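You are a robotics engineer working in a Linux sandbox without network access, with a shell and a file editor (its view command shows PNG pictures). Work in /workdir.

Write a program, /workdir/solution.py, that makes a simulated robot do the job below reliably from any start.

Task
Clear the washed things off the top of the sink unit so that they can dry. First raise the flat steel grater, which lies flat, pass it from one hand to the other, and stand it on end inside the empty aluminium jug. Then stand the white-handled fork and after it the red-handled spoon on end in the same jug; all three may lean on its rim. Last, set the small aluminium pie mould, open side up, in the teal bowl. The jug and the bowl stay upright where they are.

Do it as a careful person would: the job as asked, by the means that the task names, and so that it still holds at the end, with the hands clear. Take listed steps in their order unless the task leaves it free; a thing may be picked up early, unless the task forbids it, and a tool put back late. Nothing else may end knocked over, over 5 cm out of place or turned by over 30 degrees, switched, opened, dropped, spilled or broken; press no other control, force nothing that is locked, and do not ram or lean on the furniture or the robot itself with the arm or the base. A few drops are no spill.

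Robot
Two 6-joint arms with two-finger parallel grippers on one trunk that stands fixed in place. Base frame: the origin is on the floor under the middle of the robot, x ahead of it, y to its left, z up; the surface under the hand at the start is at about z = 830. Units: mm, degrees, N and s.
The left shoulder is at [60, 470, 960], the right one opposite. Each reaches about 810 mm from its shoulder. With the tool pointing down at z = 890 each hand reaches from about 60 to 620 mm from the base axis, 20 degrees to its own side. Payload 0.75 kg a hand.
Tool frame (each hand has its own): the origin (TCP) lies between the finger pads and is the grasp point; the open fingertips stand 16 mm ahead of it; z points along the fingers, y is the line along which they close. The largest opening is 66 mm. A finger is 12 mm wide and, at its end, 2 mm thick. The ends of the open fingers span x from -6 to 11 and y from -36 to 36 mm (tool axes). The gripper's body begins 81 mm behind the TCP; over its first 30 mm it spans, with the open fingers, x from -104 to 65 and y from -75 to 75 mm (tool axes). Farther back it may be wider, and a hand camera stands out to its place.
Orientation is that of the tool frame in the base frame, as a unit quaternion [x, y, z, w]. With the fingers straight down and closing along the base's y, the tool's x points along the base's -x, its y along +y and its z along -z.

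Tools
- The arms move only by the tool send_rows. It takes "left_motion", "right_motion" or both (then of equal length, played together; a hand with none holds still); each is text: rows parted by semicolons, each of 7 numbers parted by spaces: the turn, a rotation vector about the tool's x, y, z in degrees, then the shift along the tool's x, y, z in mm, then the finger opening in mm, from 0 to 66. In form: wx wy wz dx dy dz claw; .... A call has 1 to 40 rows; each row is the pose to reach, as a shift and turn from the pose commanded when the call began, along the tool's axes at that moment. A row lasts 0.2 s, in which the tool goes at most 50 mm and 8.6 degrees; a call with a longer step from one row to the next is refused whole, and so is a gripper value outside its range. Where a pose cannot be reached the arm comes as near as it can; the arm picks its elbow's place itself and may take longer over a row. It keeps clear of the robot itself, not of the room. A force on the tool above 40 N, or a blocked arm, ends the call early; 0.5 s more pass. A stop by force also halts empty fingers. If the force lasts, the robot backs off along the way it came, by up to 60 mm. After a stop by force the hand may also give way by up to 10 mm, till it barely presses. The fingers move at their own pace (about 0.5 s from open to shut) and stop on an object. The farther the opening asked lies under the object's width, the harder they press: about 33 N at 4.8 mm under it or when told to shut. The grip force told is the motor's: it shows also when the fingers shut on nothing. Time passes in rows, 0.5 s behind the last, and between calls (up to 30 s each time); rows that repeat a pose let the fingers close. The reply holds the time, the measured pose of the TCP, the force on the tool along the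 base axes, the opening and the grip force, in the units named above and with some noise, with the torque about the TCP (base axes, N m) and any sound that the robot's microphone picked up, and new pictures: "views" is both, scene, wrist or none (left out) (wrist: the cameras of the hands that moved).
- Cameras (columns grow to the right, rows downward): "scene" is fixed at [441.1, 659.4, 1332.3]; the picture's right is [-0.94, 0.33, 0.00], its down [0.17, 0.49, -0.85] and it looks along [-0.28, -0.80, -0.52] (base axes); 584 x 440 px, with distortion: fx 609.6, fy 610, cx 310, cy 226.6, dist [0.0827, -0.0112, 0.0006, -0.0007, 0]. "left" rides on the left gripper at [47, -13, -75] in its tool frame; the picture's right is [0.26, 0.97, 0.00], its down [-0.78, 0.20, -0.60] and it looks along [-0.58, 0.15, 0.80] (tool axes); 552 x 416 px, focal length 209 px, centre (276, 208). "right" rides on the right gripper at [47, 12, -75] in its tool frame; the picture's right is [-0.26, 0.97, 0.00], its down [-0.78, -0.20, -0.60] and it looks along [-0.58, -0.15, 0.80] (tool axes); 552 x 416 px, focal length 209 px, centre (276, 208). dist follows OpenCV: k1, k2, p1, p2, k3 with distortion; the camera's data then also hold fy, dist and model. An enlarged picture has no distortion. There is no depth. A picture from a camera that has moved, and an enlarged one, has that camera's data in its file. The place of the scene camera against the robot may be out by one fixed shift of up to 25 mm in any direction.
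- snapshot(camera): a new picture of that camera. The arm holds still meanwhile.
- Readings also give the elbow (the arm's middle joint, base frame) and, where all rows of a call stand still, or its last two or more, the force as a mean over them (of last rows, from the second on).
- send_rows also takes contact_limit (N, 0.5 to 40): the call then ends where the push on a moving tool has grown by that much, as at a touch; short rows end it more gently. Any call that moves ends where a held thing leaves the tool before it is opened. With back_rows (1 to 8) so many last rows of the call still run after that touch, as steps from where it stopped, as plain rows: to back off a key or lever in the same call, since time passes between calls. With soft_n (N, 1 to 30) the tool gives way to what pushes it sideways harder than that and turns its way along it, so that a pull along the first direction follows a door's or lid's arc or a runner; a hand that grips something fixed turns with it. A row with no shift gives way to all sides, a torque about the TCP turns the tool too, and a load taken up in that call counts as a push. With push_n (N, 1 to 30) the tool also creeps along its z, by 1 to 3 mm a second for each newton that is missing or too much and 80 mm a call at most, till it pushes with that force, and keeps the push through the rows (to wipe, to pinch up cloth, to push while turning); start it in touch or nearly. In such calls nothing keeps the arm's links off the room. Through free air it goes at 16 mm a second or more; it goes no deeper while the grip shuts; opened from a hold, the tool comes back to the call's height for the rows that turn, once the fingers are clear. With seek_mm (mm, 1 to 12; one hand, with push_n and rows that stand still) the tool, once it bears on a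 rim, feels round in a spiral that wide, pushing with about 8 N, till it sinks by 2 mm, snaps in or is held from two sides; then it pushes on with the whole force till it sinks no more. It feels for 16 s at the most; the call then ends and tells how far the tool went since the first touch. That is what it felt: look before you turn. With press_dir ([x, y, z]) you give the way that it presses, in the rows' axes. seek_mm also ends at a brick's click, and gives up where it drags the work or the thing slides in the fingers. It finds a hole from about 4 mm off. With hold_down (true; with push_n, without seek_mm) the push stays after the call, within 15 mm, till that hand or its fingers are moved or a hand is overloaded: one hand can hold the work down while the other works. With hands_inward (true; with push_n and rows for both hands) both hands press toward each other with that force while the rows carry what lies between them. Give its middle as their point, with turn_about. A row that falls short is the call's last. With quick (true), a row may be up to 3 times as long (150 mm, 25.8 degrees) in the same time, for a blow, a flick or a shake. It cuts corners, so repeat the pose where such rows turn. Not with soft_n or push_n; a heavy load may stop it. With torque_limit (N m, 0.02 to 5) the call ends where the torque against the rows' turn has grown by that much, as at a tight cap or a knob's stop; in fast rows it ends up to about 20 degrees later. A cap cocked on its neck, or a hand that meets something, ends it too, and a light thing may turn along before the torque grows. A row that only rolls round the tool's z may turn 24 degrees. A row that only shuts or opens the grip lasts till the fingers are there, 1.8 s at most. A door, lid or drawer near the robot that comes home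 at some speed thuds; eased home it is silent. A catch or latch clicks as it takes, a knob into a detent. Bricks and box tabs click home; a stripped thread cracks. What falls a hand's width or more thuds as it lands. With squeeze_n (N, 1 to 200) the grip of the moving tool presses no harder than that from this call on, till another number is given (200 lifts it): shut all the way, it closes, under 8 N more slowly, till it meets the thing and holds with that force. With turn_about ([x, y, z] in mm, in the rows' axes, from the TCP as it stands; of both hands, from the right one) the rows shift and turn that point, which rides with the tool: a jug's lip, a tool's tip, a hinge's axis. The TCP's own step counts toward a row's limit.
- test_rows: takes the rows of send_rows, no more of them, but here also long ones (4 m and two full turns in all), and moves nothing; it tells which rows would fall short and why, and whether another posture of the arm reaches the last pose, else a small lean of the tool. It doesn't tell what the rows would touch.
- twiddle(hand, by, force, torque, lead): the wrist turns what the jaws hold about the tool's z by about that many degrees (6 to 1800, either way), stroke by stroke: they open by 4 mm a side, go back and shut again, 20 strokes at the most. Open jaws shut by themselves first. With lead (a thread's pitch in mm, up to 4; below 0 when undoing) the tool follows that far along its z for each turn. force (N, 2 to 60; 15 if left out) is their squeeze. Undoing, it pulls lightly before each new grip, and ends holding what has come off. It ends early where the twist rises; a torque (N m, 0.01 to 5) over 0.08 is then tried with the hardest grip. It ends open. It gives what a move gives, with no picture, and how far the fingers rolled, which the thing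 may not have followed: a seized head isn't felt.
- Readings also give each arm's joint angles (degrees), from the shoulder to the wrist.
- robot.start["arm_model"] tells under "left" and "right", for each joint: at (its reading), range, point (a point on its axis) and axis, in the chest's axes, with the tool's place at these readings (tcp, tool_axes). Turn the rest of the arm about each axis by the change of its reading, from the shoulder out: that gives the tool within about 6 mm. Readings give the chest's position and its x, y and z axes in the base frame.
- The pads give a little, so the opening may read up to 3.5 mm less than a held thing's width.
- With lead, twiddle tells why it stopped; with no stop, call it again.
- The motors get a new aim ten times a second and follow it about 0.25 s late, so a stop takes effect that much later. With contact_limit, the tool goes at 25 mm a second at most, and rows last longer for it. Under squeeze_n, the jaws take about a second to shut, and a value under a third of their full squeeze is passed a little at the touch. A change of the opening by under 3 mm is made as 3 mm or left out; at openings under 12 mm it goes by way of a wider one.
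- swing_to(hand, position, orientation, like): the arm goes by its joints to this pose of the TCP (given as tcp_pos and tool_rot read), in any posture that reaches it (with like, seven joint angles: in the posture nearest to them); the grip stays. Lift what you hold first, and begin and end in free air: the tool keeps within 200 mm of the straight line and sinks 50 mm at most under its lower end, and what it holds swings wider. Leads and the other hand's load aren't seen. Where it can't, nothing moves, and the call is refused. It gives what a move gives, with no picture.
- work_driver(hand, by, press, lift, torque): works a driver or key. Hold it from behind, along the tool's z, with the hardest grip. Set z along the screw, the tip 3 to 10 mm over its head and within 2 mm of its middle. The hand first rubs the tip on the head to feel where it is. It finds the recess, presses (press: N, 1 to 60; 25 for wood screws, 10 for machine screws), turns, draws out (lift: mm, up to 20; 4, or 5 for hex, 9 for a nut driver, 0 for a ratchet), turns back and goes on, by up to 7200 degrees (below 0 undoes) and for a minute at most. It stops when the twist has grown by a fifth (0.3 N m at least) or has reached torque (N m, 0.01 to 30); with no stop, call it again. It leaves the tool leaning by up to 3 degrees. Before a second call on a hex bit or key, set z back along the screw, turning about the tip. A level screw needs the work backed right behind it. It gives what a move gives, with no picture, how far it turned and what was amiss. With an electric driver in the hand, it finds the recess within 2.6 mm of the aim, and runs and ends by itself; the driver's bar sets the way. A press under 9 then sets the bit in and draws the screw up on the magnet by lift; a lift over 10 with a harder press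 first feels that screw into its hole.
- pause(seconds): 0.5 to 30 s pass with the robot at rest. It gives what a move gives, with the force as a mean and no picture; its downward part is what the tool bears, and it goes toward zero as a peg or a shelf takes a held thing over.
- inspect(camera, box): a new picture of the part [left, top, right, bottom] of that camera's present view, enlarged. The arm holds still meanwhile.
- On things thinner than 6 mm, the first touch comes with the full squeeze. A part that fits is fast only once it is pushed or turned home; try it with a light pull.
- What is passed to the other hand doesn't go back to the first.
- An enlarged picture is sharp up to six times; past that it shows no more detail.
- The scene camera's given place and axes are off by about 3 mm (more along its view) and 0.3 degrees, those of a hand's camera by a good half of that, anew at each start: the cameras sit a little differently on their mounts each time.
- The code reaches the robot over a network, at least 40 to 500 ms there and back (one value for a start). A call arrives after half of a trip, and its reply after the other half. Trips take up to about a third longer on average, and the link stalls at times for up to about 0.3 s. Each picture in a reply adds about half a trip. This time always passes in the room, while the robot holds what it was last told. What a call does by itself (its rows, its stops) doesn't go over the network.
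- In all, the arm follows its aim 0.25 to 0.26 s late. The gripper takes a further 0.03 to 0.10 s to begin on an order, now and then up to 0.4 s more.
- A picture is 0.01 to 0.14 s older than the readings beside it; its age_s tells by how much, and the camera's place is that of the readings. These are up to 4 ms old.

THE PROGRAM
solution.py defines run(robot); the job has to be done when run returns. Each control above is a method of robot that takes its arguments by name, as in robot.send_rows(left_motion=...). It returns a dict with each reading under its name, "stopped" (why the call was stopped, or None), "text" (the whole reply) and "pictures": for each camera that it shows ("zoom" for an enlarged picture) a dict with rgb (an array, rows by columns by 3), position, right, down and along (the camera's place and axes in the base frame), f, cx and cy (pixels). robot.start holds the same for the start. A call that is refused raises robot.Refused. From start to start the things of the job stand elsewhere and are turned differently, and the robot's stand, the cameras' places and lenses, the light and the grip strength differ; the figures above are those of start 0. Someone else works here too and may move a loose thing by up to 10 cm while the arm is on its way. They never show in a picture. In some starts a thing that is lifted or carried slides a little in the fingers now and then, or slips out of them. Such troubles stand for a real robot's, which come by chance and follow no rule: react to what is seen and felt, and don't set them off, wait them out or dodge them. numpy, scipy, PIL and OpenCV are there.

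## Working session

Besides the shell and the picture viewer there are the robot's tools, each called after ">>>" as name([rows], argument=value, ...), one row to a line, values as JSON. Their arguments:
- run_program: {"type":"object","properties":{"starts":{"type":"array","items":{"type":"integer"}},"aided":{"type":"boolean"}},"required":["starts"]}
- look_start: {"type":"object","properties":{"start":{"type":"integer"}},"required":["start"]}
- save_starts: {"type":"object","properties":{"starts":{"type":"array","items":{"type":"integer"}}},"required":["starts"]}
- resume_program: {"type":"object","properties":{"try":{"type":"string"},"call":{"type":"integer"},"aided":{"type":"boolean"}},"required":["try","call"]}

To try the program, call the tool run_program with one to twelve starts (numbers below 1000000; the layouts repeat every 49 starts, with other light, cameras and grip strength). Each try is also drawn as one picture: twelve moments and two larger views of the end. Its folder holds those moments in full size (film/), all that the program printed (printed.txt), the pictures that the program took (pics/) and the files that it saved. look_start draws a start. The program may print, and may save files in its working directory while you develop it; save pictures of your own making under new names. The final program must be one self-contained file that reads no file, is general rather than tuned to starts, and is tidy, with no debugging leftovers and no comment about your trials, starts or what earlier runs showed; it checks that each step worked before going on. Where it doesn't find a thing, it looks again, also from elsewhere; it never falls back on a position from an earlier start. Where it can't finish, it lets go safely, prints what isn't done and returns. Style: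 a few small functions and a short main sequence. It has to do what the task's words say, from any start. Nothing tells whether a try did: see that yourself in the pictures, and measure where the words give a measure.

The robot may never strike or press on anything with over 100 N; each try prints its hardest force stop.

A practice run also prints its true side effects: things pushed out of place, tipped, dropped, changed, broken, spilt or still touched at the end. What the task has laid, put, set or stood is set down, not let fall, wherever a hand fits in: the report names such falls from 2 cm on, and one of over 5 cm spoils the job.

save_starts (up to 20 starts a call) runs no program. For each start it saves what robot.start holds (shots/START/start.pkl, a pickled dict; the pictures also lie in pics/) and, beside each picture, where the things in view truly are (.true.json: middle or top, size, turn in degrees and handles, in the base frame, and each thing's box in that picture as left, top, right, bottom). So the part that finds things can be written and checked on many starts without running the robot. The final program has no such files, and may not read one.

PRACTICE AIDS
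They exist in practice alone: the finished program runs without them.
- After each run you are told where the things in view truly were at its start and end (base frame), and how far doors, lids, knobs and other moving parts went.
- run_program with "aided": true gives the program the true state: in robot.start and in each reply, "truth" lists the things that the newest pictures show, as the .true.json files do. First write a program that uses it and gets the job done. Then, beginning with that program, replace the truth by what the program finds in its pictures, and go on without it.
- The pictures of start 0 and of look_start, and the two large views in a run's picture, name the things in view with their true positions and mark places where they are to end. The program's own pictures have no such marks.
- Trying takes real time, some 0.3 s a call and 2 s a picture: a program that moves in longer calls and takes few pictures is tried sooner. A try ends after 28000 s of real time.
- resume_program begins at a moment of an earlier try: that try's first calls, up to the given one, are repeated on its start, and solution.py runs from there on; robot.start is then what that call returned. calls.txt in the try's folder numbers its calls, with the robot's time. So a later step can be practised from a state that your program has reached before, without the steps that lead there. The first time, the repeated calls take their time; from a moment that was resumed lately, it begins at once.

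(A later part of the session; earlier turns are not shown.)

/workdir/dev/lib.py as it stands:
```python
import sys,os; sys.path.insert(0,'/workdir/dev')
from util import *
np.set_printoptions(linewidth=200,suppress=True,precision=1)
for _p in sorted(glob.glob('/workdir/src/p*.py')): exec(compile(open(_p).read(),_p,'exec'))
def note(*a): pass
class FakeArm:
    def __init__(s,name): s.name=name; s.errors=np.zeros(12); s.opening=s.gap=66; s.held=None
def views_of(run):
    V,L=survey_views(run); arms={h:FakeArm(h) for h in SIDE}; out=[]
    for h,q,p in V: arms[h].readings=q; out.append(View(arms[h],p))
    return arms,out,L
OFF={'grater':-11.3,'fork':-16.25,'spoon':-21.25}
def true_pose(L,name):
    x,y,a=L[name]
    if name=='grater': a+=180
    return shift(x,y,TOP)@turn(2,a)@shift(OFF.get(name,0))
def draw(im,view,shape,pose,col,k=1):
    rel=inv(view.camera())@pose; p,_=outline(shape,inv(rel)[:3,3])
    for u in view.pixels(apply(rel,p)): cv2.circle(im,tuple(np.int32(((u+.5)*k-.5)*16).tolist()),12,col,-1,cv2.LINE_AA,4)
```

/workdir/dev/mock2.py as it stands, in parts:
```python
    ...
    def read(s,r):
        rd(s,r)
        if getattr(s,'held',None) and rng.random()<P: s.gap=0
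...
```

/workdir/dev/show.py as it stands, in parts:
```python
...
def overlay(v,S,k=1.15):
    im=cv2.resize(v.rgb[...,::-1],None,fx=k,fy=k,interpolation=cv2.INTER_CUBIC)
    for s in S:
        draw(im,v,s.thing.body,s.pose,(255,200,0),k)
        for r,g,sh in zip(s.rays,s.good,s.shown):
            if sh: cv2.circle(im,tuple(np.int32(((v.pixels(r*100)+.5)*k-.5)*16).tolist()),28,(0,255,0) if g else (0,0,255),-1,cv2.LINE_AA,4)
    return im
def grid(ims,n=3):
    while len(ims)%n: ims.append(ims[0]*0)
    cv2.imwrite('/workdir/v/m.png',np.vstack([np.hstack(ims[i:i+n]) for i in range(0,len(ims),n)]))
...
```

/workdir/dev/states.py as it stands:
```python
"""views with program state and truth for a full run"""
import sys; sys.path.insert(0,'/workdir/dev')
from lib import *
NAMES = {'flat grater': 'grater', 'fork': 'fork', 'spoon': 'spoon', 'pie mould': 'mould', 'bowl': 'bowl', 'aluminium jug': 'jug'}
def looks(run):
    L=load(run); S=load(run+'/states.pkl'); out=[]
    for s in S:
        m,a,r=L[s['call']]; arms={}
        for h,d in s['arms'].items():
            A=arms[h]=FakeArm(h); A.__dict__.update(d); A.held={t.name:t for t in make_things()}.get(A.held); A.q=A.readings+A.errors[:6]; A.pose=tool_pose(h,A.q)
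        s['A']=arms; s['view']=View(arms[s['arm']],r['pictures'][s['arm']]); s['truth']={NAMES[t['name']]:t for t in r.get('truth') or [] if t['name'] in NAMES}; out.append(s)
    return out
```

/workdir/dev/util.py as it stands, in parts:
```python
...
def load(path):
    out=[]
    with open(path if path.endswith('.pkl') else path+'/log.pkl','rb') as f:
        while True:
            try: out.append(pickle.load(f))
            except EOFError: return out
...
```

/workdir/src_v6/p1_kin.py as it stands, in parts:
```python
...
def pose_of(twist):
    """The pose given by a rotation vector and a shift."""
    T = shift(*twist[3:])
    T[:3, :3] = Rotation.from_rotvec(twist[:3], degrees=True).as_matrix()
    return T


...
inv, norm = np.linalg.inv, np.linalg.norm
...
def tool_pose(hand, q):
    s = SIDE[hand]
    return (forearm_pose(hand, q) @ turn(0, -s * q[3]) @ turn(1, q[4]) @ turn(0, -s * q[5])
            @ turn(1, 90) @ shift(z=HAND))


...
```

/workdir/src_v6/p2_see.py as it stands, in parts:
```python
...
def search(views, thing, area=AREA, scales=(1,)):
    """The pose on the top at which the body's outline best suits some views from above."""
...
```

>>> run_program(starts=[38,5,8,30,34,49,53,58,69], aided=true)

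```text
start 38: the program ran to its end; ended at 678 s after 233 calls; force stops 0; side effects: bowl was pushed out of place; picture: runs/017_start38/film.png
truly, at the start (base frame, mm): flat grater middle [418.0, 80.0, 835.0], turned -90.0 degrees; caneco top [316.0, -33.0, 834.0], turned -150.0 degrees; fork middle [346.0, 183.0, 833.0], turned 8.0 degrees; spoon middle [336.0, -170.0, 834.0], turned 0.0 degrees; pie mould middle [283.0, -282.0, 842.0], turned 25.0 degrees; bowl middle [354.0, -423.0, 855.0], turned 166.0 degrees; aluminium jug middle [300.0, -42.0, 888.0], turned -150.0 degrees; palm jar middle [530.0, -350.0, 1150.0], turned -40.0 degrees; pepper jar middle [530.0, -280.0, 1155.0], turned -100.0 degrees; lid middle [530.0, -335.0, 955.0], turned -100.0 degrees; cumin jar middle [530.0, -430.0, 1145.0], turned 20.0 degrees; lid middle [530.0, -445.0, 975.0], turned -40.0 degrees; lid middle [530.0, -220.0, 965.0], turned -160.0 degrees; lid middle [410.0, -260.0, 856.0], turned -90.0 degrees; paprika jar middle [530.0, -180.0, 1175.0], turned -160.0 degrees; guava jar middle [530.0, -335.0, 894.0], turned -100.0 degrees
truly, at the end (base frame, mm): flat grater middle [340.0, -36.0, 915.0], turned -100.0 degrees; caneco top [316.0, -33.0, 834.0], turned -150.0 degrees; fork middle [294.0, -11.0, 922.0], turned -45.0 degrees; spoon middle [291.0, -55.0, 919.0], turned 51.0 degrees; pie mould middle [323.0, -415.0, 846.0], turned -10.0 degrees; bowl middle [330.0, -414.0, 855.0], turned 133.0 degrees; cumin jar middle [530.0, -430.0, 1145.0], turned 20.0 degrees; palm jar middle [530.0, -350.0, 1150.0], turned -40.0 degrees; pepper jar middle [530.0, -280.0, 1155.0], turned -100.0 degrees; lid middle [530.0, -445.0, 975.0],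 turned -40.0 degrees; lid middle [530.0, -335.0, 955.0], turned -100.0 degrees; lid middle [410.0, -260.0, 856.0], turned -90.0 degrees; food tub middle [410.0, -260.0, 844.0], turned -90.0 degrees; paprika jar middle [530.0, -180.0, 1175.0], turned -160.0 degrees; lid middle [530.0, -220.0, 965.0], turned -160.0 degrees; pasta jar middle [530.0, -445.0, 904.0], turned -40.0 degrees
truly, parts that move: kettle lid turns from 0 (shut) to 82 (open) degrees: -0 at the start, -0 to -0 on the way, -0 at the end; kettle switch turns from 0 (shut) to 14 (open) degrees: 0 at the start, 0 to 0 on the way, 0 at the end; top black drawer slides from 0 (shut) to 336 (open) mm: 0 at the start, 0 to 0 on the way, 0 at the end
Trouble: the grater slipped out of the left hand
Trouble: the mould is not where it should be
Trouble: there is no room to take the mould
Trouble: there is no room to take the mould
Trouble: there is no room to take the mould
Trouble: there is no room to take the mould
Trouble: there is no room to take the mould
Trouble: there is no room to take the mould
Trouble: there is no room to take the mould
Trouble: there is no room to take the mould
Not put away: mould

start 5: the program ran to its end; ended at 511 s after 157 calls; force stops 0; side effects: none; picture: runs/017_start5/film.png
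truly, at the start (base frame, mm): flat grater middle [418.0, 30.0, 835.0], turned -90.0 degrees; caneco top [336.0, -106.0, 834.0], turned 16.0 degrees; fork middle [362.0, 86.0, 833.0], turned -1.0 degrees; spoon middle [367.0, -207.0, 834.0], turned -172.0 degrees; pie mould middle [258.0, -380.0, 842.0], turned -13.0 degrees; bowl middle [379.0, -530.0, 855.0], turned -75.0 degrees; palm jar middle [530.0, -400.0, 1150.0], turned -40.0 degrees; cumin jar middle [530.0, -480.0, 1145.0], turned 20.0 degrees; lid middle [530.0, -385.0, 955.0], turned -100.0 degrees; lid middle [530.0, -495.0, 975.0], turned -40.0 degrees; pepper jar middle [530.0, -330.0, 1155.0], turned -100.0 degrees; lid middle [410.0, -310.0, 856.0], turned -90.0 degrees; lid middle [530.0, -270.0, 965.0], turned -160.0 degrees; guava jar middle [530.0, -385.0, 894.0], turned -100.0 degrees; food tub middle [410.0, -310.0, 844.0], turned -90.0 degrees; pasta jar middle [530.0, -495.0, 904.0], turned -40.0 degrees
truly, at the end (base frame, mm): flat grater middle [357.0, -106.0, 914.0], turned -92.0 degrees; caneco top [336.0, -106.0, 834.0], turned 16.0 degrees; fork middle [312.0, -80.0, 925.0], turned -49.0 degrees; spoon middle [304.0, -106.0, 919.0], turned 4.0 degrees; pie mould middle [374.0, -522.0, 846.0], turned 119.0 degrees; bowl middle [376.0, -528.0, 855.0], turned -74.0 degrees; palm jar middle [530.0, -400.0, 1150.0], turned -40.0 degrees; pepper jar middle [530.0, -330.0, 1155.0], turned -100.0 degrees; cumin jar middle [530.0, -480.0, 1145.0], turned 20.0 degrees; lid middle [410.0, -310.0, 856.0], turned -90.0 degrees; lid middle [530.0, -385.0, 955.0], turned -100.0 degrees; lid middle [530.0, -495.0, 975.0], turned -40.0 degrees; paprika jar middle [530.0, -230.0, 1175.0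], turned -160.0 degrees; food tub middle [410.0, -310.0, 844.0], turned -90.0 degrees; lid middle [530.0, -270.0, 965.0], turned -160.0 degrees; guava jar middle [530.0, -385.0, 894.0], turned -100.0 degrees
truly, parts that move: kettle lid turns from 0 (shut) to 82 (open) degrees: -0 at the start, -0 to -0 on the way, -0 at the end; kettle switch turns from 0 (shut) to 14 (open) degrees: 0 at the start, 0 to 0 on the way, 0 at the end; kitchen tap lever turns from 0 (shut) to 90 (open) degrees: 0 at the start, 0 to 0 on the way, 0 at the end; top black drawer slides from 0 (shut) to 336 (open) mm: 0 at the start, 0 to 0 on the way, 0 at the end
All put away.

start 8: the program ran to its end; ended at 472 s after 157 calls; force stops 0; side effects: none; picture: runs/017_start8/film.png
truly, at the start (base frame, mm): flat grater middle [418.0, 80.0, 835.0], turned -90.0 degrees; caneco top [312.0, -39.0, 834.0], turned -3.0 degrees; fork middle [375.0, 181.0, 833.0], turned -149.0 degrees; spoon middle [368.0, -167.0, 834.0], turned 164.0 degrees; pie mould middle [289.0, -285.0, 842.0], turned -89.0 degrees; bowl middle [324.0, -483.0, 855.0], turned 117.0 degrees; aluminium jug middle [330.0, -40.0, 888.0], turned -3.0 degrees; paprika jar middle [530.0, -180.0, 1175.0], turned -160.0 degrees; pepper jar middle [530.0, -280.0, 1155.0], turned -100.0 degrees; kettle switch middle [486.0, -2.0, 868.0], turned to 0.0 degrees (shut 0.0, open 14.0); palm jar middle [530.0, -350.0, 1150.0], turned -40.0 degrees; lid middle [530.0, -220.0, 965.0], turned -160.0 degrees; lid middle [410.0, -260.0, 856.0], turned -90.0 degrees; kettle lid middle [595.0, 13.0, 1045.0], turned to -0.0 degrees (shut 0.0, open 82.0); cumin jar middle [530.0, -430.0, 1145.0], turned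 20.0 degrees; food tub middle [410.0, -260.0, 844.0], turned -90.0 degrees
truly, at the end (base frame, mm): flat grater middle [333.0, -40.0, 914.0], turned -90.0 degrees; caneco top [311.0, -40.0, 834.0], turned -3.0 degrees; fork middle [287.0, -14.0, 925.0], turned -47.0 degrees; spoon middle [281.0, -49.0, 919.0], turned 29.0 degrees; pie mould middle [325.0, -481.0, 846.0], turned 128.0 degrees; bowl middle [327.0, -479.0, 855.0], turned 114.0 degrees; cumin jar middle [530.0, -430.0, 1145.0], turned 20.0 degrees; palm jar middle [530.0, -350.0, 1150.0], turned -40.0 degrees; pepper jar middle [530.0, -280.0, 1155.0], turned -100.0 degrees; lid middle [530.0, -445.0, 975.0], turned -40.0 degrees; lid middle [530.0, -335.0, 955.0], turned -100.0 degrees; lid middle [410.0, -260.0, 856.0], turned -90.0 degrees; food tub middle [410.0, -260.0, 844.0], turned -90.0 degrees; lid middle [530.0, -220.0, 965.0], turned -160.0 degrees; paprika jar middle [530.0, -180.0, 1175.0], turned -160.0 degrees; guava jar middle [530.0, -335.0, 894.0], turned -100.0 degrees
truly, parts that move: kettle switch turns from 0 (shut) to 14 (open) degrees: 0 at the start, 0 to 0 on the way, 0 at the end; kettle lid turns from 0 (shut) to 82 (open) degrees: -0 at the start, -0 to -0 on the way, -0 at the end; top black drawer slides from 0 (shut) to 336 (open) mm: 0 at the start, 0 to 0 on the way, 0 at the end
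All put away.

start 30: the program ran to its end; ended at 475 s after 156 calls; force stops 0; side effects: none; picture: runs/017_start30/film.png
truly, at the start (base frame, mm): flat grater middle [468.0, 80.0, 835.0], turned -90.0 degrees; caneco top [435.0, -28.0, 834.0], turned 173.0 degrees; fork middle [424.0, 182.0, 833.0], turned -10.0 degrees; spoon middle [417.0, -174.0, 834.0], turned 171.0 degrees; pie mould middle [334.0, -268.0, 842.0], turned -154.0 degrees; bowl middle [403.0, -457.0, 855.0], turned 171.0 degrees; aluminium jug middle [417.0, -26.0, 888.0], turned 173.0 degrees; pepper jar middle [580.0, -280.0, 1155.0], turned -100.0 degrees; palm jar middle [580.0, -350.0, 1150.0], turned -40.0 degrees; paprika jar middle [580.0, -180.0, 1175.0], turned -160.0 degrees; cumin jar middle [580.0, -430.0, 1145.0], turned 20.0 degrees; lid middle [460.0, -260.0, 856.0], turned -90.0 degrees; lid middle [580.0, -220.0, 965.0], turned -160.0 degrees; lid middle [580.0, -335.0, 955.0], turned -100.0 degrees; kettle switch middle [536.0, -2.0, 868.0], turned to 0.0 degrees (shut 0.0, open 14.0); food tub middle [460.0, -260.0, 844.0], turned -90.0 degrees
truly, at the end (base frame, mm): flat grater middle [449.0, -24.0, 916.0], turned -85.0 degrees; caneco top [425.0, -27.0, 834.0], turned 168.0 degrees; fork middle [394.0, -12.0, 925.0], turned -44.0 degrees; spoon middle [397.0, -22.0, 917.0], turned -11.0 degrees; pie mould middle [397.0, -456.0, 846.0], turned -153.0 degrees; bowl middle [399.0, -456.0, 855.0], turned 172.0 degrees; cumin jar middle [580.0, -430.0, 1145.0], turned 20.0 degrees; palm jar middle [580.0, -350.0, 1150.0], turned -40.0 degrees; pepper jar middle [580.0, -280.0, 1155.0], turned -100.0 degrees; lid middle [580.0,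 -445.0, 975.0], turned -40.0 degrees; lid middle [460.0, -260.0, 856.0], turned -90.0 degrees; lid middle [580.0, -335.0, 955.0], turned -100.0 degrees; food tub middle [460.0, -260.0, 844.0], turned -90.0 degrees; lid middle [580.0, -220.0, 965.0], turned -160.0 degrees; paprika jar middle [580.0, -180.0, 1175.0], turned -160.0 degrees; guava jar middle [580.0, -335.0, 894.0], turned -100.0 degrees
truly, parts that move: kettle switch turns from 0 (shut) to 14 (open) degrees: 0 at the start, 0 to 0 on the way, 0 at the end; kettle lid turns from 0 (shut) to 82 (open) degrees: -0 at the start, -0 to -0 on the way, -0 at the end; top black drawer slides from 0 (shut) to 336 (open) mm: 0 at the start, 0 to 0 on the way, 0 at the end
All put away.

start 34: the program ran to its end; ended at 520 s after 162 calls; force stops 0; side effects: none; picture: runs/017_start34/film.png
truly, at the start (base frame, mm): flat grater middle [418.0, 80.0, 835.0], turned -90.0 degrees; caneco top [308.0, -38.0, 834.0], turned -25.0 degrees; fork middle [427.0, 177.0, 833.0], turned 178.0 degrees; spoon middle [370.0, -165.0, 834.0], turned 171.0 degrees; pie mould middle [281.0, -250.0, 842.0], turned 146.0 degrees; bowl middle [310.0, -426.0, 855.0], turned -156.0 degrees; aluminium jug middle [324.0, -46.0, 888.0], turned -25.0 degrees; pepper jar middle [530.0, -280.0, 1155.0], turned -100.0 degrees; palm jar middle [530.0, -350.0, 1150.0], turned -40.0 degrees; cumin jar middle [530.0, -430.0, 1145.0], turned 20.0 degrees; paprika jar middle [530.0, -180.0, 1175.0], turned -160.0 degrees; lid middle [530.0, -335.0, 955.0], turned -100.0 degrees; lid middle [530.0, -220.0, 965.0], turned -160.0 degrees; kettle switch middle [486.0, -2.0, 868.0], turned to 0.0 degrees (shut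 0.0, open 14.0); lid middle [410.0, -260.0, 856.0], turned -90.0 degrees; lid middle [530.0, -445.0, 975.0], turned -40.0 degrees
truly, at the end (base frame, mm): flat grater middle [329.0, -37.0, 915.0], turned -88.0 degrees; caneco top [306.0, -38.0, 834.0], turned -23.0 degrees; fork middle [279.0, -15.0, 925.0], turned -40.0 degrees; spoon middle [275.0, -48.0, 919.0], turned 29.0 degrees; pie mould middle [308.0, -429.0, 846.0], turned -155.0 degrees; bowl middle [309.0, -431.0, 855.0], turned -158.0 degrees; cumin jar middle [530.0, -430.0, 1145.0], turned 20.0 degrees; palm jar middle [530.0, -350.0, 1150.0], turned -40.0 degrees; pepper jar middle [530.0, -280.0, 1155.0], turned -100.0 degrees; lid middle [530.0, -445.0, 975.0], turned -40.0 degrees; lid middle [530.0, -335.0, 955.0], turned -100.0 degrees; lid middle [410.0, -260.0, 856.0], turned -90.0 degrees; food tub middle [410.0, -260.0, 844.0], turned -90.0 degrees; paprika jar middle [530.0, -180.0, 1175.0], turned -160.0 degrees; lid middle [530.0, -220.0, 965.0], turned -160.0 degrees; guava jar middle [530.0, -335.0, 894.0], turned -100.0 degrees
truly, parts that move: kettle switch turns from 0 (shut) to 14 (open) degrees: 0 at the start, 0 to 0 on the way, 0 at the end; kettle lid turns from 0 (shut) to 82 (open) degrees: -0 at the start, -0 to -0 on the way, -0 at the end; top black drawer slides from 0 (shut) to 336 (open) mm: 0 at the start, 0 to 0 on the way, 0 at the end
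All put away.

start 49: the program ran to its end; ended at 445 s after 155 calls; force stops 0; side effects: none; picture: runs/017_start49/film.png
truly, at the start (base frame, mm): flat grater middle [418.0, 80.0, 835.0], turned -90.0 degrees; caneco top [381.0, -30.0, 834.0], turned -151.0 degrees; fork middle [331.0, 183.0, 833.0], turned 177.0 degrees; spoon middle [336.0, -170.0, 834.0], turned 0.0 degrees; pie mould middle [272.0, -284.0, 842.0], turned 31.0 degrees; bowl middle [313.0, -468.0, 855.0], turned 165.0 degrees; aluminium jug middle [365.0, -39.0, 888.0], turned -151.0 degrees; pepper jar middle [530.0, -280.0, 1155.0], turned -100.0 degrees; paprika jar middle [530.0, -180.0, 1175.0], turned -160.0 degrees; palm jar middle [530.0, -350.0, 1150.0], turned -40.0 degrees; kettle switch middle [486.0, -2.0, 868.0], turned to 0.0 degrees (shut 0.0, open 14.0); lid middle [530.0, -220.0, 965.0], turned -160.0 degrees; lid middle [410.0, -260.0, 856.0], turned -90.0 degrees; kettle lid middle [595.0, 13.0, 1045.0], turned to -0.0 degrees (shut 0.0, open 82.0); cumin jar middle [530.0, -430.0, 1145.0], turned 20.0 degrees; food tub middle [410.0, -260.0, 844.0], turned -90.0 degrees
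truly, at the end (base frame, mm): flat grater middle [400.0, -36.0, 914.0], turned -107.0 degrees; caneco top [381.0, -30.0, 834.0], turned -151.0 degrees; fork middle [357.0, -4.0, 925.0], turned -46.0 degrees; spoon middle [350.0, -45.0, 919.0], turned 29.0 degrees; pie mould middle [313.0, -466.0, 846.0], turned 32.0 degrees; bowl middle [314.0, -467.0, 855.0], turned 166.0 degrees; cumin jar middle [530.0, -430.0, 1145.0], turned 20.0 degrees; palm jar middle [530.0, -350.0, 1150.0], turned -40.0 degrees; pepper jar middle [530.0, -280.0, 1155.0], turned -100.0 degrees; lid middle [530.0, -445.0, 975.0], turned -40.0 degrees; lid middle [530.0, -335.0, 955.0], turned -100.0 degrees; lid middle [410.0, -260.0, 856.0], turned -90.0 degrees; food tub middle [410.0, -260.0, 844.0], turned -90.0 degrees; lid middle [530.0, -220.0, 965.0], turned -160.0 degrees; paprika jar middle [530.0, -180.0, 1175.0], turned -160.0 degrees; pasta jar middle [530.0, -445.0, 904.0], turned -40.0 degrees
truly, parts that move: kettle switch turns from 0 (shut) to 14 (open) degrees: 0 at the start, 0 to 0 on the way, 0 at the end; kettle lid turns from 0 (shut) to 82 (open) degrees: -0 at the start, -0 to -0 on the way, -0 at the end; top black drawer slides from 0 (shut) to 336 (open) mm: 0 at the start, 0 to 0 on the way, 0 at the end
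All put away.

start 53: the program ran to its end; ended at 493 s after 157 calls; force stops 0; side effects: none; picture: runs/017_start53/film.png
truly, at the start (base frame, mm): flat grater middle [468.0, 80.0, 835.0], turned -90.0 degrees; caneco top [341.0, -82.0, 834.0], turned -1.0 degrees; fork middle [392.0, 160.0, 833.0], turned 177.0 degrees; spoon middle [386.0, -170.0, 834.0], turned 0.0 degrees; pie mould middle [319.0, -251.0, 842.0], turned 16.0 degrees; bowl middle [345.0, -397.0, 855.0], turned -108.0 degrees; aluminium jug middle [359.0, -82.0, 888.0], turned -1.0 degrees; paprika jar middle [580.0, -180.0, 1175.0], turned -160.0 degrees; pepper jar middle [580.0, -280.0, 1155.0], turned -100.0 degrees; lid middle [460.0, -260.0, 856.0], turned -90.0 degrees; kettle switch middle [536.0, -2.0, 868.0], turned to 0.0 degrees (shut 0.0, open 14.0); palm jar middle [580.0, -350.0, 1150.0], turned -40.0 degrees; lid middle [580.0, -220.0, 965.0], turned -160.0 degrees; food tub middle [460.0, -260.0, 844.0], turned -90.0 degrees; kettle lid middle [645.0, 13.0, 1045.0], turned to -0.0 degrees (shut 0.0, open 82.0); lid middle [580.0, -335.0, 955.0], turned -100.0 degrees
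truly, at the end (base frame, mm): flat grater middle [362.0, -83.0, 913.0], turned -94.0 degrees; caneco top [341.0, -82.0, 834.0], turned -1.0 degrees; fork middle [313.0, -60.0, 926.0], turned -57.0 degrees; spoon middle [312.0, -98.0, 919.0], turned 25.0 degrees; pie mould middle [347.0, -395.0, 846.0], turned -4.0 degrees; bowl middle [339.0, -397.0, 855.0], turned -111.0 degrees; cumin jar middle [580.0, -430.0, 1145.0], turned 20.0 degrees; palm jar middle [580.0, -350.0, 1150.0], turned -40.0 degrees; pepper jar middle [580.0, -280.0, 1155.0], turned -100.0 degrees; lid middle [580.0, -445.0, 975.0], turned -40.0 degrees; lid middle [460.0, -260.0, 856.0], turned -90.0 degrees; lid middle [580.0, -335.0, 955.0], turned -100.0 degrees; food tub middle [460.0, -260.0, 844.0], turned -90.0 degrees; paprika jar middle [580.0, -180.0, 1175.0], turned -160.0 degrees; lid middle [580.0, -220.0, 965.0], turned -160.0 degrees; guava jar middle [580.0, -335.0, 894.0], turned -100.0 degrees
truly, parts that move: kettle switch turns from 0 (shut) to 14 (open) degrees: 0 at the start, 0 to 0 on the way, 0 at the end; kettle lid turns from 0 (shut) to 82 (open) degrees: -0 at the start, -0 to -0 on the way, -0 at the end; top black drawer slides from 0 (shut) to 336 (open) mm: 0 at the start, 0 to 0 on the way, 0 at the end
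All put away.

start 58: the program ran to its end; ended at 588 s after 197 calls; force stops 0; side effects: none; picture: runs/017_start58/film.png
truly, at the start (base frame, mm): flat grater middle [468.0, 30.0, 835.0], turned -90.0 degrees; caneco top [378.0, -88.0, 834.0], turned -131.0 degrees; fork middle [312.0, 137.0, 833.0], turned -77.0 degrees; spoon middle [411.0, -215.0, 834.0], turned 2.0 degrees; pie mould middle [330.0, -346.0, 842.0], turned 127.0 degrees; bowl middle [370.0, -518.0, 855.0], turned 171.0 degrees; palm jar middle [580.0, -400.0, 1150.0], turned -40.0 degrees; cumin jar middle [580.0, -480.0, 1145.0], turned 20.0 degrees; pepper jar middle [580.0, -330.0, 1155.0], turned -100.0 degrees; lid middle [580.0, -495.0, 975.0], turned -40.0 degrees; lid middle [580.0, -385.0, 955.0], turned -100.0 degrees; lid middle [460.0, -310.0, 856.0], turned -90.0 degrees; kitchen tap lever middle [700.0, 531.0, 1029.0], turned to 0.0 degrees (shut 0.0, open 90.0); paprika jar middle [580.0, -230.0, 1175.0], turned -160.0 degrees; food tub middle [460.0, -310.0, 844.0], turned -90.0 degrees; lid middle [580.0, -270.0, 965.0], turned -160.0 degrees
truly, at the end (base frame, mm): flat grater middle [405.0, -87.0, 916.0], turned -89.0 degrees; caneco top [378.0, -88.0, 834.0], turned -131.0 degrees; fork middle [348.0, -73.0, 925.0], turned 150.0 degrees; spoon middle [375.0, -120.0, 918.0], turned 81.0 degrees; pie mould middle [378.0, -513.0, 846.0], turned 79.0 degrees; bowl middle [375.0, -515.0, 855.0], turned 170.0 degrees; palm jar middle [580.0, -400.0, 1150.0], turned -40.0 degrees; pepper jar middle [580.0, -330.0, 1155.0], turned -100.0 degrees; lid middle [460.0, -310.0, 856.0], turned -90.0 degrees; cumin jar middle [580.0, -480.0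, 1145.0], turned 20.0 degrees; food tub middle [460.0, -310.0, 844.0], turned -90.0 degrees; lid middle [580.0, -385.0, 955.0], turned -100.0 degrees; lid middle [580.0, -495.0, 975.0], turned -40.0 degrees; paprika jar middle [580.0, -230.0, 1175.0], turned -160.0 degrees; lid middle [580.0, -270.0, 965.0], turned -160.0 degrees; guava jar middle [580.0, -385.0, 894.0], turned -100.0 degrees
truly, parts that move: kitchen tap lever turns from 0 (shut) to 90 (open) degrees: 0 at the start, 0 to 0 on the way, 0 at the end; kettle lid turns from 0 (shut) to 82 (open) degrees: -0 at the start, -0 to -0 on the way, -0 at the end; kettle switch turns from 0 (shut) to 14 (open) degrees: 0 at the start, 0 to 0 on the way, 0 at the end; top black drawer slides from 0 (shut) to 336 (open) mm: 0 at the start, 0 to 0 on the way, 0 at the end; sink cupboard right door turns from 0 (shut) to 95 (open) degrees: 0 at the start, 0 to 0 on the way, 0 at the end
Trouble: the spoon slipped out of the right hand
Trouble: the mould is not where it should be
Trouble: the mould is not where it should be
All put away.

start 69: the program ran to its end; ended at 477 s after 157 calls; force stops 0; side effects: none; picture: runs/017_start69/film.png
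truly, at the start (base frame, mm): flat grater middle [418.0, 80.0, 835.0], turned -90.0 degrees; caneco top [381.0, -85.0, 834.0], turned -177.0 degrees; fork middle [365.0, 189.0, 833.0], turned -14.0 degrees; spoon middle [356.0, -177.0, 834.0], turned -172.0 degrees; pie mould middle [298.0, -277.0, 842.0], turned 55.0 degrees; bowl middle [378.0, -413.0, 855.0], turned 173.0 degrees; palm jar middle [530.0, -350.0, 1150.0], turned -40.0 degrees; pepper jar middle [530.0, -280.0, 1155.0], turned -100.0 degrees; cumin jar middle [530.0, -430.0, 1145.0], turned 20.0 degrees; lid middle [530.0, -335.0, 955.0], turned -100.0 degrees; lid middle [530.0, -445.0, 975.0], turned -40.0 degrees; aluminium jug middle [363.0, -86.0, 888.0], turned -177.0 degrees; paprika jar middle [530.0, -180.0, 1175.0], turned -160.0 degrees; lid middle [530.0, -220.0, 965.0], turned -160.0 degrees; lid middle [410.0, -260.0, 856.0], turned -90.0 degrees; guava jar middle [530.0, -335.0, 894.0], turned -100.0 degrees
truly, at the end (base frame, mm): flat grater middle [403.0, -92.0, 915.0], turned -106.0 degrees; caneco top [382.0, -84.0, 834.0], turned -177.0 degrees; fork middle [357.0, -62.0, 923.0], turned -42.0 degrees; spoon middle [369.0, -116.0, 919.0], turned -107.0 degrees; pie mould middle [376.0, -413.0, 846.0], turned 58.0 degrees; bowl middle [376.0, -412.0, 855.0], turned 174.0 degrees; cumin jar middle [530.0, -430.0, 1145.0], turned 20.0 degrees; palm jar middle [530.0, -350.0, 1150.0], turned -40.0 degrees; pepper jar middle [530.0, -280.0, 1155.0], turned -100.0 degrees; lid middle [530.0, -445.0, 975.0], turned -40.0 degrees; lid middle [530.0, -335.0, 955.0], turned -100.0 degrees; lid middle [410.0, -260.0, 856.0], turned -90.0 degrees; food tub middle [410.0, -260.0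, 844.0], turned -90.0 degrees; paprika jar middle [530.0, -180.0, 1175.0], turned -160.0 degrees; lid middle [530.0, -220.0, 965.0], turned -160.0 degrees; guava jar middle [530.0, -335.0, 894.0], turned -100.0 degrees
truly, parts that move: kettle switch turns from 0 (shut) to 14 (open) degrees: 0 at the start, 0 to 0 on the way, 0 at the end; kettle lid turns from 0 (shut) to 82 (open) degrees: -0 at the start, -0 to -0 on the way, -0 at the end; top black drawer slides from 0 (shut) to 336 (open) mm: 0 at the start, 0 to 0 on the way, 0 at the end
All put away.
```

```bash
cd /workdir; grep -n -A45 "take the mould" runs/017_start38/log.txt | head -75 | cut -c1-170; echo ----; grep -A70 "take the mould" runs/017_start58/log.txt | grep -v "true \(jug\|grater\|fork\|spoon\)" | cut -c1-170 | head -70
```

```text
113:[150 t457] cheapest take the mould 0.0
114-[150 t457] pick right [163.1, -59.4, 21.5, 0.0, 0.0, 26.0] [0.0, 0.0, 0.0, 0.0, 0.0, 0.0]
115-[152 t467] confirm mould 9.7 10.0 [0.6, 2.7, 0.9]
116-[152 t467]   true mould age 0 [283.0, -282.0, 842.0] yaw 25.0 tilt 0 z [830.0, 853.0] est-true [-3.0, -0.5, 0.0]
117-[154 t470] confirm mould 9.4 9.3 [-0.1, -0.3, 0.9]
118-[154 t470]   true mould age 0 [283.0, -282.0, 842.0] yaw 25.0 tilt 0 z [830.0, 853.0] est-true [-2.4, 2.2, 0.0]
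119-[157 t476] gap mould 49.7
120-[159 t479]   true mould age 0 [282.0, -280.0, 895.0] yaw 18.0 tilt 4 z [881.0, 909.0] est-true [-2.1, -0.5, -4.6]
121-[159 t479] cheapest set the mould in the bowl 0.0
122-[162 t485] confirm bowl 7.5 6.7 [-1.7, 0.6, 0.1]
123-[162 t485]   true bowl age 0 [354.0, -423.0, 855.0] yaw 166.0 tilt 0 z [830.0, 881.0] est-true [-1.5, 2.0, 0.0]
124-[163 t488] step 30 [0.1, 0.1, 0.7]
125-[164 t490] step 18 [0.4, -0.3, 0.3]
126-[165 t491] step 10 [0.0, -0.1, -0.5]
127-[166 t492] step 4 [-0.1, 0.6, 0.0]
128-[167 t494] step -2 [0.0, 0.3, 0.7]
129-[168 t495] step -8 [1.4, 0.3, 1.8]
130-[170 t497]   true mould age 0 [353.0, -420.0, 848.0] yaw 40.0 tilt 7 z [832.0, 864.0] est-true [-1.0, 0.2, -8.4]
131-[174 t513] confirm mould 1.9 1.9 [-1.9, 7.6, 0.5]
132-[174 t513]   true mould age 0 [337.0, -413.0, 902.0] yaw 38.0 tilt 1 z [890.0, 915.0] est-true [15.0, -6.8, -62.4]
133-[174 t513] TROUBLE the mould is not where it should be
134-[176 t513]   true jug age 16 [301.0, -42.0, 888.0] yaw -150.0 tilt 0 z [830.0, 945.0] est-true [-4.8, 2.3, 0.0]
135-[176 t513]   true bowl age 0 [334.0, -417.0, 912.0] yaw 170.0 tilt 1 z [885.0, 940.0] est-true [16.8, -3.4, -57.0]
136-[176 t513]   true grater age 0 [340.0, -36.0, 915.0] yaw -100.0 tilt 11 z [834.0, 997.0] est-true [-7.4, 6.1, -0.5]
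137-[176 t513]   true fork age 0 [294.0, -11.0, 922.0] yaw -45.0 tilt 108 z [833.0, 1011.0] est-true [-5.9, 2.7, -2.2]
138-[176 t513]   true spoon age 0 [291.0, -55.0, 919.0] yaw 51.0 tilt 103 z [834.0, 1004.0] est-true [-2.5, 2.5, -2.3]
139-[176 t513]   true mould age 0 [337.0, -413.0, 902.0] yaw 38.0 tilt 1 z [890.0, 915.0] est-true [15.0, -6.8, -62.4]
140-[176 t513] cheapest look round 1.7
141-[178 t518] find mould [320.0, -414.8] [9.7, 9.2]
142-[178 t518] cheapest look round 3.0
143-[180 t525] find mould [320.0, -414.8] [9.7, 9.2] [8.8, 5.6]
144-[180 t525]   true mould age 0 [323.0, -415.0, 846.0] yaw -10.0 tilt 0 z [834.0, 857.0] est-true [-2.8, 1.9, -4.0]
145:[181 t532] cheapest take the mould inf
146:[181 t532] TROUBLE there is no room to take the mould
147-[183 t532]   true jug age 23 [301.0, -42.0, 888.0] yaw -150.0 tilt 0 z [830.0, 945.0] est-true [-4.8, 2.3, 0.0]
148-[183 t532]   true bowl age 0 [330.0, -414.0, 855.0] yaw 133.0 tilt 0 z [830.0, 881.0] est-true [20.8, -6.4, 0.0]
149-[183 t532]   true grater age 0 [340.0, -36.0, 915.0] yaw -100.0 tilt 11 z [834.0, 997.0] est-true [-7.4, 6.1, -0.5]
150-[183 t532]   true fork age 0 [294.0, -11.0, 922.0] yaw -45.0 tilt 108 z [833.0, 1011.0] est-true [-5.9, 2.7, -2.2]
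151-[183 t532]   true spoon age 0 [291.0, -55.0, 919.0] yaw 51.0 tilt 103 z [834.0, 1004.0] est-true [-2.5, 2.5, -2.3]
152-[183 t532]   true mould age 0 [323.0, -415.0, 846.0] yaw -10.0 tilt 0 z [834.0, 857.0] est-true [-2.8, 1.9, -4.0]
153-[183 t532] cheapest look round 1.8
154-[185 t538] find mould [320.0, -413.1] [9.4, 8.7]
155-[185 t538] cheapest look round 3.1
156-[187 t546] find mould [320.0, -413.1] [9.4, 8.7] [9.4, 8.2]
157-[187 t546]   true mould age 0 [323.0, -415.0, 846.0] yaw -10.0 tilt 0 z [834.0, 857.0] est-true [-2.2, 3.1, -4.0]
158:[188 t555] cheapest take the mould inf
159:[188 t555] TROUBLE there is no room to take the mould
160-[190 t555]   true jug age 30 [301.0, -42.0, 888.0] yaw -150.0 tilt 0 z [830.0, 945.0] est-true [-4.8, 2.3, 0.0]
161-[190 t555]   true bowl age 0 [330.0, -414.0, 855.0] yaw 133.0 tilt 0 z [830.0, 881.0] est-true [20.8, -6.4, 0.0]
162-[190 t555]   true grater age 0 [340.0, -36.0, 915.0] yaw -100.0 tilt 11 z [834.0, 997.0] est-true [-7.4, 6.1, -0.5]
163-[190 t555]   true fork age 0 [294.0, -11.0, 922.0] yaw -45.0 tilt 108 z [833.0, 1011.0] est-true [-5.9, 2.7, -2.2]
164-[190 t555]   true spoon age 0 [291.0, -55.0, 919.0] yaw 51.0 tilt 103 z [834.0, 1004.0] est-true [-2.5, 2.5, -2.3]
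165-[190 t555]   true mould age 0 [323.0, -415.0, 846.0] yaw -10.0 tilt 0 z [834.0, 857.0] est-true [-2.2, 3.1, -4.0]
166-[190 t555] cheapest look round 1.9
167-[192 t562] find mould [320.0, -411.9] [9.4, 8.5]
168-[192 t562] cheapest look round 3.2
169-[194 t571] find mould [320.0, -411.9] [9.4, 8.5] [10.0, 9.3]
170-[194 t571]   true mould age 0 [323.0, -415.0, 846.0] yaw -10.0 tilt 0 z [834.0, 857.0] est-true [-2.7, 0.6, -4.0]
171:[196 t582] cheapest take the mould inf
172:[196 t582] TROUBLE there is no room to take the mould
173-[198 t582]   true jug age 38 [301.0, -42.0, 888.0] yaw -150.0 tilt 0 z [830.0, 945.0] est-true [-4.8, 2.3, 0.0]
174-[198 t582]   true bowl age 0 [330.0, -414.0, 855.0] yaw 133.0 tilt 0 z [830.0, 881.0] est-true [20.8, -6.4, 0.0]
175-[198 t582]   true grater age 0 [340.0, -36.0, 915.0] yaw -100.0 tilt 11 z [834.0, 997.0] est-true [-7.4, 6.1, -0.5]
176-[198 t582]   true fork age 0 [294.0, -11.0, 922.0] yaw -45.0 tilt 108 z [833.0, 1011.0] est-true [-5.9, 2.7, -2.2]
177-[198 t582]   true spoon age 0 [291.0, -55.0, 919.0] yaw 51.0 tilt 103 z [834.0, 1004.0] est-true [-2.5, 2.5, -2.3]
178-[198 t582]   true mould age 0 [323.0, -415.0, 846.0] yaw -10.0 tilt 0 z [834.0, 857.0] est-true [-2.7, 0.6, -4.0]
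179-[198 t582] cheapest look round 2.0
180-[200 t590] find mould [320.0, -416.9] [9.4, 7.8]
181-[200 t590] cheapest look round 3.0
182-[202 t595] find mould [320.0, -411.9] [9.7, 9.2] [9.2, 8.1]
183-[202 t595]   true mould age 0 [323.0, -415.0, 846.0] yaw -10.0 tilt 0 z [834.0, 857.0] est-true [-2.1, 1.2, -4.0]
184:[203 t601] cheapest take the mould inf
185:[203 t601] TROUBLE there is no room to take the mould
186-[205 t601]   true jug age 45 [301.0, -42.0, 888.0] yaw -150.0 tilt 0 z [830.0, 945.0] est-true [-4.8, 2.3, 0.0]
187-[205 t601]   true bowl age 0 [330.0, -414.0, 855.0] yaw 133.0 tilt 0 z [830.0, 881.0] est-true [20.8, -6.4, 0.0]
----
[151 t477] cheapest take the mould 0.1
[151 t477] pick right [178.5, -0.0, 23.5, 0.0, 0.0, 26.0] [0.0, 0.0, 0.0, 0.0, 0.0, 0.0]
[154 t488] confirm mould 9.7 10.0 [0.2, 1.9, 0.8]
[154 t488]   true mould age 0 [330.0, -346.0, 842.0] yaw 127.0 tilt 0 z [830.0, 853.0] est-true [5.0, -4.0, 0.0]
[156 t491] confirm mould 1.9 0.8 [-8.0, 0.7, -0.8]
[156 t491]   true mould age 0 [386.0, -424.0, 842.0] yaw 124.0 tilt 0 z [830.0, 853.0] est-true [-50.8, 75.9, 0.0]
[156 t491] TROUBLE the mould is not where it should be
[158 t491]   true bowl age 0 [370.0, -518.0, 855.0] yaw 171.0 tilt 0 z [830.0, 881.0] est-true [3.3, -3.2, 0.0]
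[158 t491]   true mould age 0 [386.0, -424.0, 842.0] yaw 124.0 tilt 0 z [830.0, 853.0] est-true [-50.8, 75.9, 0.0]
[158 t491] cheapest look round 1.6
[160 t497] find mould [392.5, -425.6] [9.7, 9.3]
[160 t497] cheapest look round 3.2
[162 t503] find mould [392.5, -428.1] [9.4, 8.5] [9.7, 9.0]
[162 t503]   true mould age 0 [386.0, -424.0, 842.0] yaw 124.0 tilt 0 z [830.0, 853.0] est-true [6.0, -3.3, 0.0]
[164 t514] cheapest take the mould 0.4
[164 t514] pick right [107.9, -128.6, 14.2, 0.0, 0.0, 26.0] [0.0, 0.0, 0.0, 0.0, 0.0, 0.0]
[166 t519] confirm mould 9.7 10.0 [-1.2, 0.1, 0.2]
[166 t519]   true mould age 0 [386.0, -424.0, 842.0] yaw 124.0 tilt 0 z [830.0, 853.0] est-true [6.0, -3.3, 0.0]
[168 t522] confirm mould 10.0 10.0 [-0.4, -0.4, 0.4]
[168 t522]   true mould age 0 [386.0, -424.0, 842.0] yaw 124.0 tilt 0 z [830.0, 853.0] est-true [4.8, -3.2, 0.0]
[171 t530] gap mould 50.4
[173 t533]   true mould age 0 [386.0, -418.0, 893.0] yaw 139.0 tilt 5 z [878.0, 907.0] est-true [3.3, -10.0, -3.6]
[173 t533] cheapest set the mould in the bowl 0.0
[176 t540] confirm bowl 7.3 5.6 [-0.4, 0.2, -0.4]
[176 t540]   true bowl age 0 [370.0, -518.0, 855.0] yaw 171.0 tilt 0 z [830.0, 881.0] est-true [3.3, -3.2, 0.0]
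[177 t542] step 30 [-0.5, 0.7, 0.2]
[178 t544] step 18 [-0.6, -0.3, 0.1]
[179 t546] step 10 [-0.1, -0.2, 0.5]
[180 t547] step 4 [1.0, 1.0, -0.8]
[181 t549] step -2 [-0.6, -0.5, 0.2]
[182 t550] step -8 [0.9, -0.5, 2.9]
[184 t552]   true mould age 0 [377.0, -516.0, 846.0] yaw 79.0 tilt 1 z [834.0, 858.0] est-true [-3.0, -5.7, -5.1]
[188 t559] confirm mould 4.4 4.7 [2.5, -2.0, -1.6]
[188 t559]   true mould age 0 [378.0, -513.0, 846.0] yaw 79.0 tilt 0 z [834.0, 857.0] est-true [-4.0, -8.7, -5.1]
[188 t559] TROUBLE the mould is not where it should be
[190 t559]   true bowl age 0 [375.0, -515.0, 855.0] yaw 170.0 tilt 0 z [830.0, 881.0] est-true [-2.0, -6.0, 0.0]
[190 t559]   true mould age 0 [378.0, -513.0, 846.0] yaw 79.0 tilt 0 z [834.0, 857.0] est-true [-4.0, -8.7, -5.1]
[191 t564] cheapest look round 1.3
[193 t568] find mould [381.6, -517.5] [10.0, 10.0]
[193 t568] cheapest look round 3.6
[196 t579] find mould [381.6, -517.5] [10.0, 10.0] [9.7, 8.9]
[196 t579]   true mould age 0 [378.0, -513.0, 846.0] yaw 79.0 tilt 0 z [834.0, 857.0] est-true [3.6, -3.5, -4.0]
```

```bash
cd /workdir; cat > dev/t_bowl.py <<'E'
import sys,re; sys.path.insert(0,'/workdir/dev')
from states import *
for run in sys.argv[1:]:
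    T=open(run+'/log.txt').read().splitlines(); L=load(run)
    try: i=max(k for k,l in enumerate(T) if 'gap mould' in l)
    except ValueError: continue
    c=int(re.match(r'\[(\d+)',T[i]).group(1)); gap=float(T[i].split()[-1])
    pk=[l for l in T[:i] if '] pick' in l][-1]; tw=np.array(eval(re.search(r'(\[-?\d+\.\d, [^\]]*\])',pk).group(1))); G=pose_of(tw)
    tilt=np.degrees(np.arcsin(G[2,0]))
    tr=lambda k,name:[t for t in L[k][2].get('truth') or [] if t['name']==name]
    def seq(name,a): return [(k,t) for k in range(a,len(L)) for t in tr(k,name)]
    m0=[t for k,t in seq('pie mould',0) if k<c][-1]
    S=load(run+'/states.pkl'); s=[s for s in S if s['call']>c][0]; A=s['arms']['right']; P=tool_pose('right',A['readings']+A['errors'][:6])
    rel=(np.degrees(np.arctan2(P[1,1],P[0,1]))-m0['yaw'])%60
    lift=re.search(r'tilt (\d+).*est-true (.*)',T[i+1]); st=[l for l in T[i:] if '] step' in l]
    B=seq('bowl',c); b0=[t for k,t in B][0]; b1=B[-1][1]
    ks=int(re.match(r'\[(\d+)',st[-1]).group(1)) if st else 0; bm=[t for k,t in B if k>ks][0] if st else b0
    d=lambda b:'%4.1fmm %3.0fdeg'%(norm(np.subtract(b['centre'],b0['centre'])),(b['yaw']-b0['yaw']+180)%360-180)
    print('%-12s tilt %3.0f rel %2.0f gap %.1f mtilt %s err %-20s last %-24s down %s end %s'%(run[5:],tilt,rel,gap,lift.group(1),lift.group(2),st[-1].split('step')[1] if st else '',d(bm),d(b1)))
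E
timeout 560 python3 dev/t_bowl.py runs/01[5-7]_* | sort -k3,3n
```

```text
015_start11  tilt -15 rel 30 gap 50.7 mtilt 5 err [0.2, -0.0, -2.1]    last  -8 [3.5, 0.9, 4.1]      down  1.4mm   0deg end  5.0mm  -1deg
015_start15  tilt -15 rel 10 gap 56.8 mtilt 1 err [2.5, 3.2, -1.3]     last  -8 [2.7, 0.1, 1.9]      down  4.1mm  -4deg end  5.4mm  -9deg
015_start18  tilt -15 rel 32 gap 50.6 mtilt 1 err [10.2, 1.3, -1.0]    last  -8 [3.8, 0.2, 6.4]      down  0.0mm   0deg end  3.2mm   0deg
015_start21  tilt -15 rel 44 gap 49.6 mtilt 11 err [-3.2, 0.7, -7.3]    last  -8 [1.1, -0.5, 1.9]     down  1.0mm   0deg end  7.1mm   1deg
015_start22  tilt -15 rel  6 gap 58.2 mtilt 2 err [2.5, -4.4, -0.8]    last  -8 [3.2, 0.2, 4.2]      down  3.2mm  -1deg end  3.6mm  -2deg
015_start24  tilt -15 rel 27 gap 51.1 mtilt 0 err [-5.8, 0.6, -1.9]    last  -8 [1.2, -0.5, 5.2]     down  2.0mm   0deg end  2.8mm   0deg
015_start26  tilt -15 rel 60 gap 58.6 mtilt 0 err [5.8, 0.9, -1.7]     last  -8 [4.7, 0.4, 7.1]      down  0.0mm   1deg end  3.2mm   0deg
015_start3   tilt -15 rel 54 gap 57.8 mtilt 0 err [2.4, 1.5, -1.6]     last  -8 [3.4, 0.4, 6.2]      down  1.4mm   0deg end  4.1mm  -2deg
016_start2   tilt -15 rel  6 gap 58.1 mtilt 0 err [2.6, 3.4, -1.8]     last  -8 [3.7, 0.4, 2.9]      down  1.4mm  -1deg end  8.1mm  -6deg
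016_start32  tilt -15 rel 22 gap 50.5 mtilt 1 err [-6.1, -0.7, -1.7]   last  -8 [2.3, 0.1, 4.6]      down  1.0mm   0deg end  5.1mm   2deg
016_start33  tilt -15 rel 58 gap 59.0 mtilt 2 err [1.3, -1.5, -0.6]    last  -8 [2.6, -0.1, 1.7]     down  2.2mm   1deg end  4.0mm   3deg
016_start35  tilt -15 rel 45 gap 49.5 mtilt 10 err [-6.1, 2.1, -7.5]    last  -8 [2.0, -1.0, 2.6]     down  2.2mm   0deg end  6.0mm   3deg
016_start36  tilt -15 rel 15 gap 52.1 mtilt 1 err [-2.4, 3.2, 0.5]     last  -8 [3.4, 1.4, 5.7]      down  2.2mm  -1deg end  2.0mm   0deg
016_start37  tilt -15 rel 38 gap 50.7 mtilt 2 err [-3.6, 4.1, -2.0]    last  -8 [2.4, 1.1, 4.5]      down  2.8mm   0deg end  1.0mm   0deg
016_start38  tilt -15 rel  5 gap 58.2 mtilt 1 err [-2.6, 2.2, -1.3]    last  -8 [4.2, 0.9, 4.9]      down  3.2mm  -1deg end  3.0mm   0deg
017_start30  tilt -15 rel  4 gap 58.2 mtilt 0 err [-2.2, -1.2, 0.2]    last  -8 [2.8, 0.2, 5.2]      down  0.0mm  -1deg end  4.1mm   1deg
017_start34  tilt -15 rel  4 gap 58.4 mtilt 0 err [-3.0, -0.1, -1.0]   last  -8 [2.0, 0.5, 4.7]      down  2.2mm  -1deg end  5.1mm  -2deg
017_start53  tilt -15 rel 14 gap 50.0 mtilt 6 err [-5.6, -2.8, -3.9]   last  -8 [2.4, 0.1, 3.8]      down  1.4mm   0deg end  6.0mm  -3deg
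017_start69  tilt -15 rel 35 gap 51.4 mtilt 1 err [-2.3, 2.2, -1.8]    last  -8 [3.3, 0.5, 3.9]      down  2.0mm   0deg end  2.2mm   1deg
017_start8   tilt -15 rel 59 gap 58.1 mtilt 0 err [-1.9, -0.6, -1.2]   last  -8 [0.5, -1.0, 2.8]     down  1.4mm   0deg end  5.0mm  -3deg
015_start25  tilt  -0 rel 40 gap 50.8 mtilt 4 err [-11.7, 0.3, -1.1]   last  -8 [2.0, 0.6, 5.5]      down  3.0mm   0deg end  3.0mm   0deg
016_start31  tilt   0 rel 34 gap 50.7 mtilt 1 err [-1.7, 1.7, -1.4]    last  -8 [1.4, 0.3, 3.9]      down  0.0mm   0deg end  0.0mm   0deg
017_start49  tilt  -0 rel 59 gap 58.8 mtilt 0 err [-7.8, 1.5, -0.5]    last  -8 [0.6, 0.4, 2.6]      down  1.0mm   0deg end  1.4mm   1deg
015_start17  tilt  15 rel  9 gap 47.6 mtilt 18 err [20.7, 0.2, -4.5]    last  -8 [2.2, 0.5, 2.9]      down  6.7mm   0deg end  9.2mm   1deg
015_start19  tilt  15 rel 34 gap 51.0 mtilt 2 err [-0.8, -1.2, -2.0]   last  -8 [0.4, 1.2, 3.9]      down  0.0mm   0deg end  2.2mm   0deg
015_start23  tilt  15 rel 24 gap 50.4 mtilt 1 err [-0.1, 0.7, -3.6]    last  -8 [2.6, 0.5, 3.6]      down  1.0mm   0deg end  6.7mm  -2deg
016_start27  tilt  15 rel 29 gap 51.2 mtilt 1 err [-3.9, -4.9, -0.4]   last  -8 [1.7, -1.4, 4.4]     down  1.0mm   0deg end  4.1mm   0deg
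016_start28  tilt  15 rel 29 gap 52.0 mtilt 1 err [7.5, -4.7, -0.5]    last  -8 [3.0, -0.2, 5.8]     down  1.0mm   0deg end  1.4mm   0deg
016_start29  tilt  15 rel 22 gap 51.3 mtilt 4 err [-1.5, -4.2, -2.8]   last  -8 [4.2, -0.7, 5.0]     down  1.0mm   0deg end  3.6mm   1deg
017_start38  tilt  15 rel 25 gap 49.7 mtilt 4 err [-2.1, -0.5, -4.6]   last  -8 [1.4, 0.3, 1.8]      down  0.0mm   0deg end 25.6mm -33deg
017_start5   tilt  15 rel 43 gap 50.8 mtilt 2 err [-9.1, -2.6, -1.1]   last  -8 [1.6, -0.9, 4.6]     down  1.0mm   1deg end  3.6mm   1deg
017_start58  tilt  15 rel 46 gap 50.4 mtilt 5 err [3.3, -10.0, -3.6]   last  -8 [0.9, -0.5, 2.9]     down  4.1mm   0deg end  5.8mm  -1deg
```

```bash
cd /workdir; python3 - <<'E'
import sys; sys.path.insert(0,'/workdir/dev')
from show import *
S={s['call']:s for s in looks('runs/017_start38')}
print(list(S)[-25:])
grid([overlay(S[c]['view'],[]) for c in (159,162,170,174)],2)
E
```

```text
[190, 192, 194, 197, 198, 200, 202, 204, 205, 207, 209, 211, 212, 214, 216, 218, 219, 221, 223, 225, 226, 228, 230, 232, 233]
```

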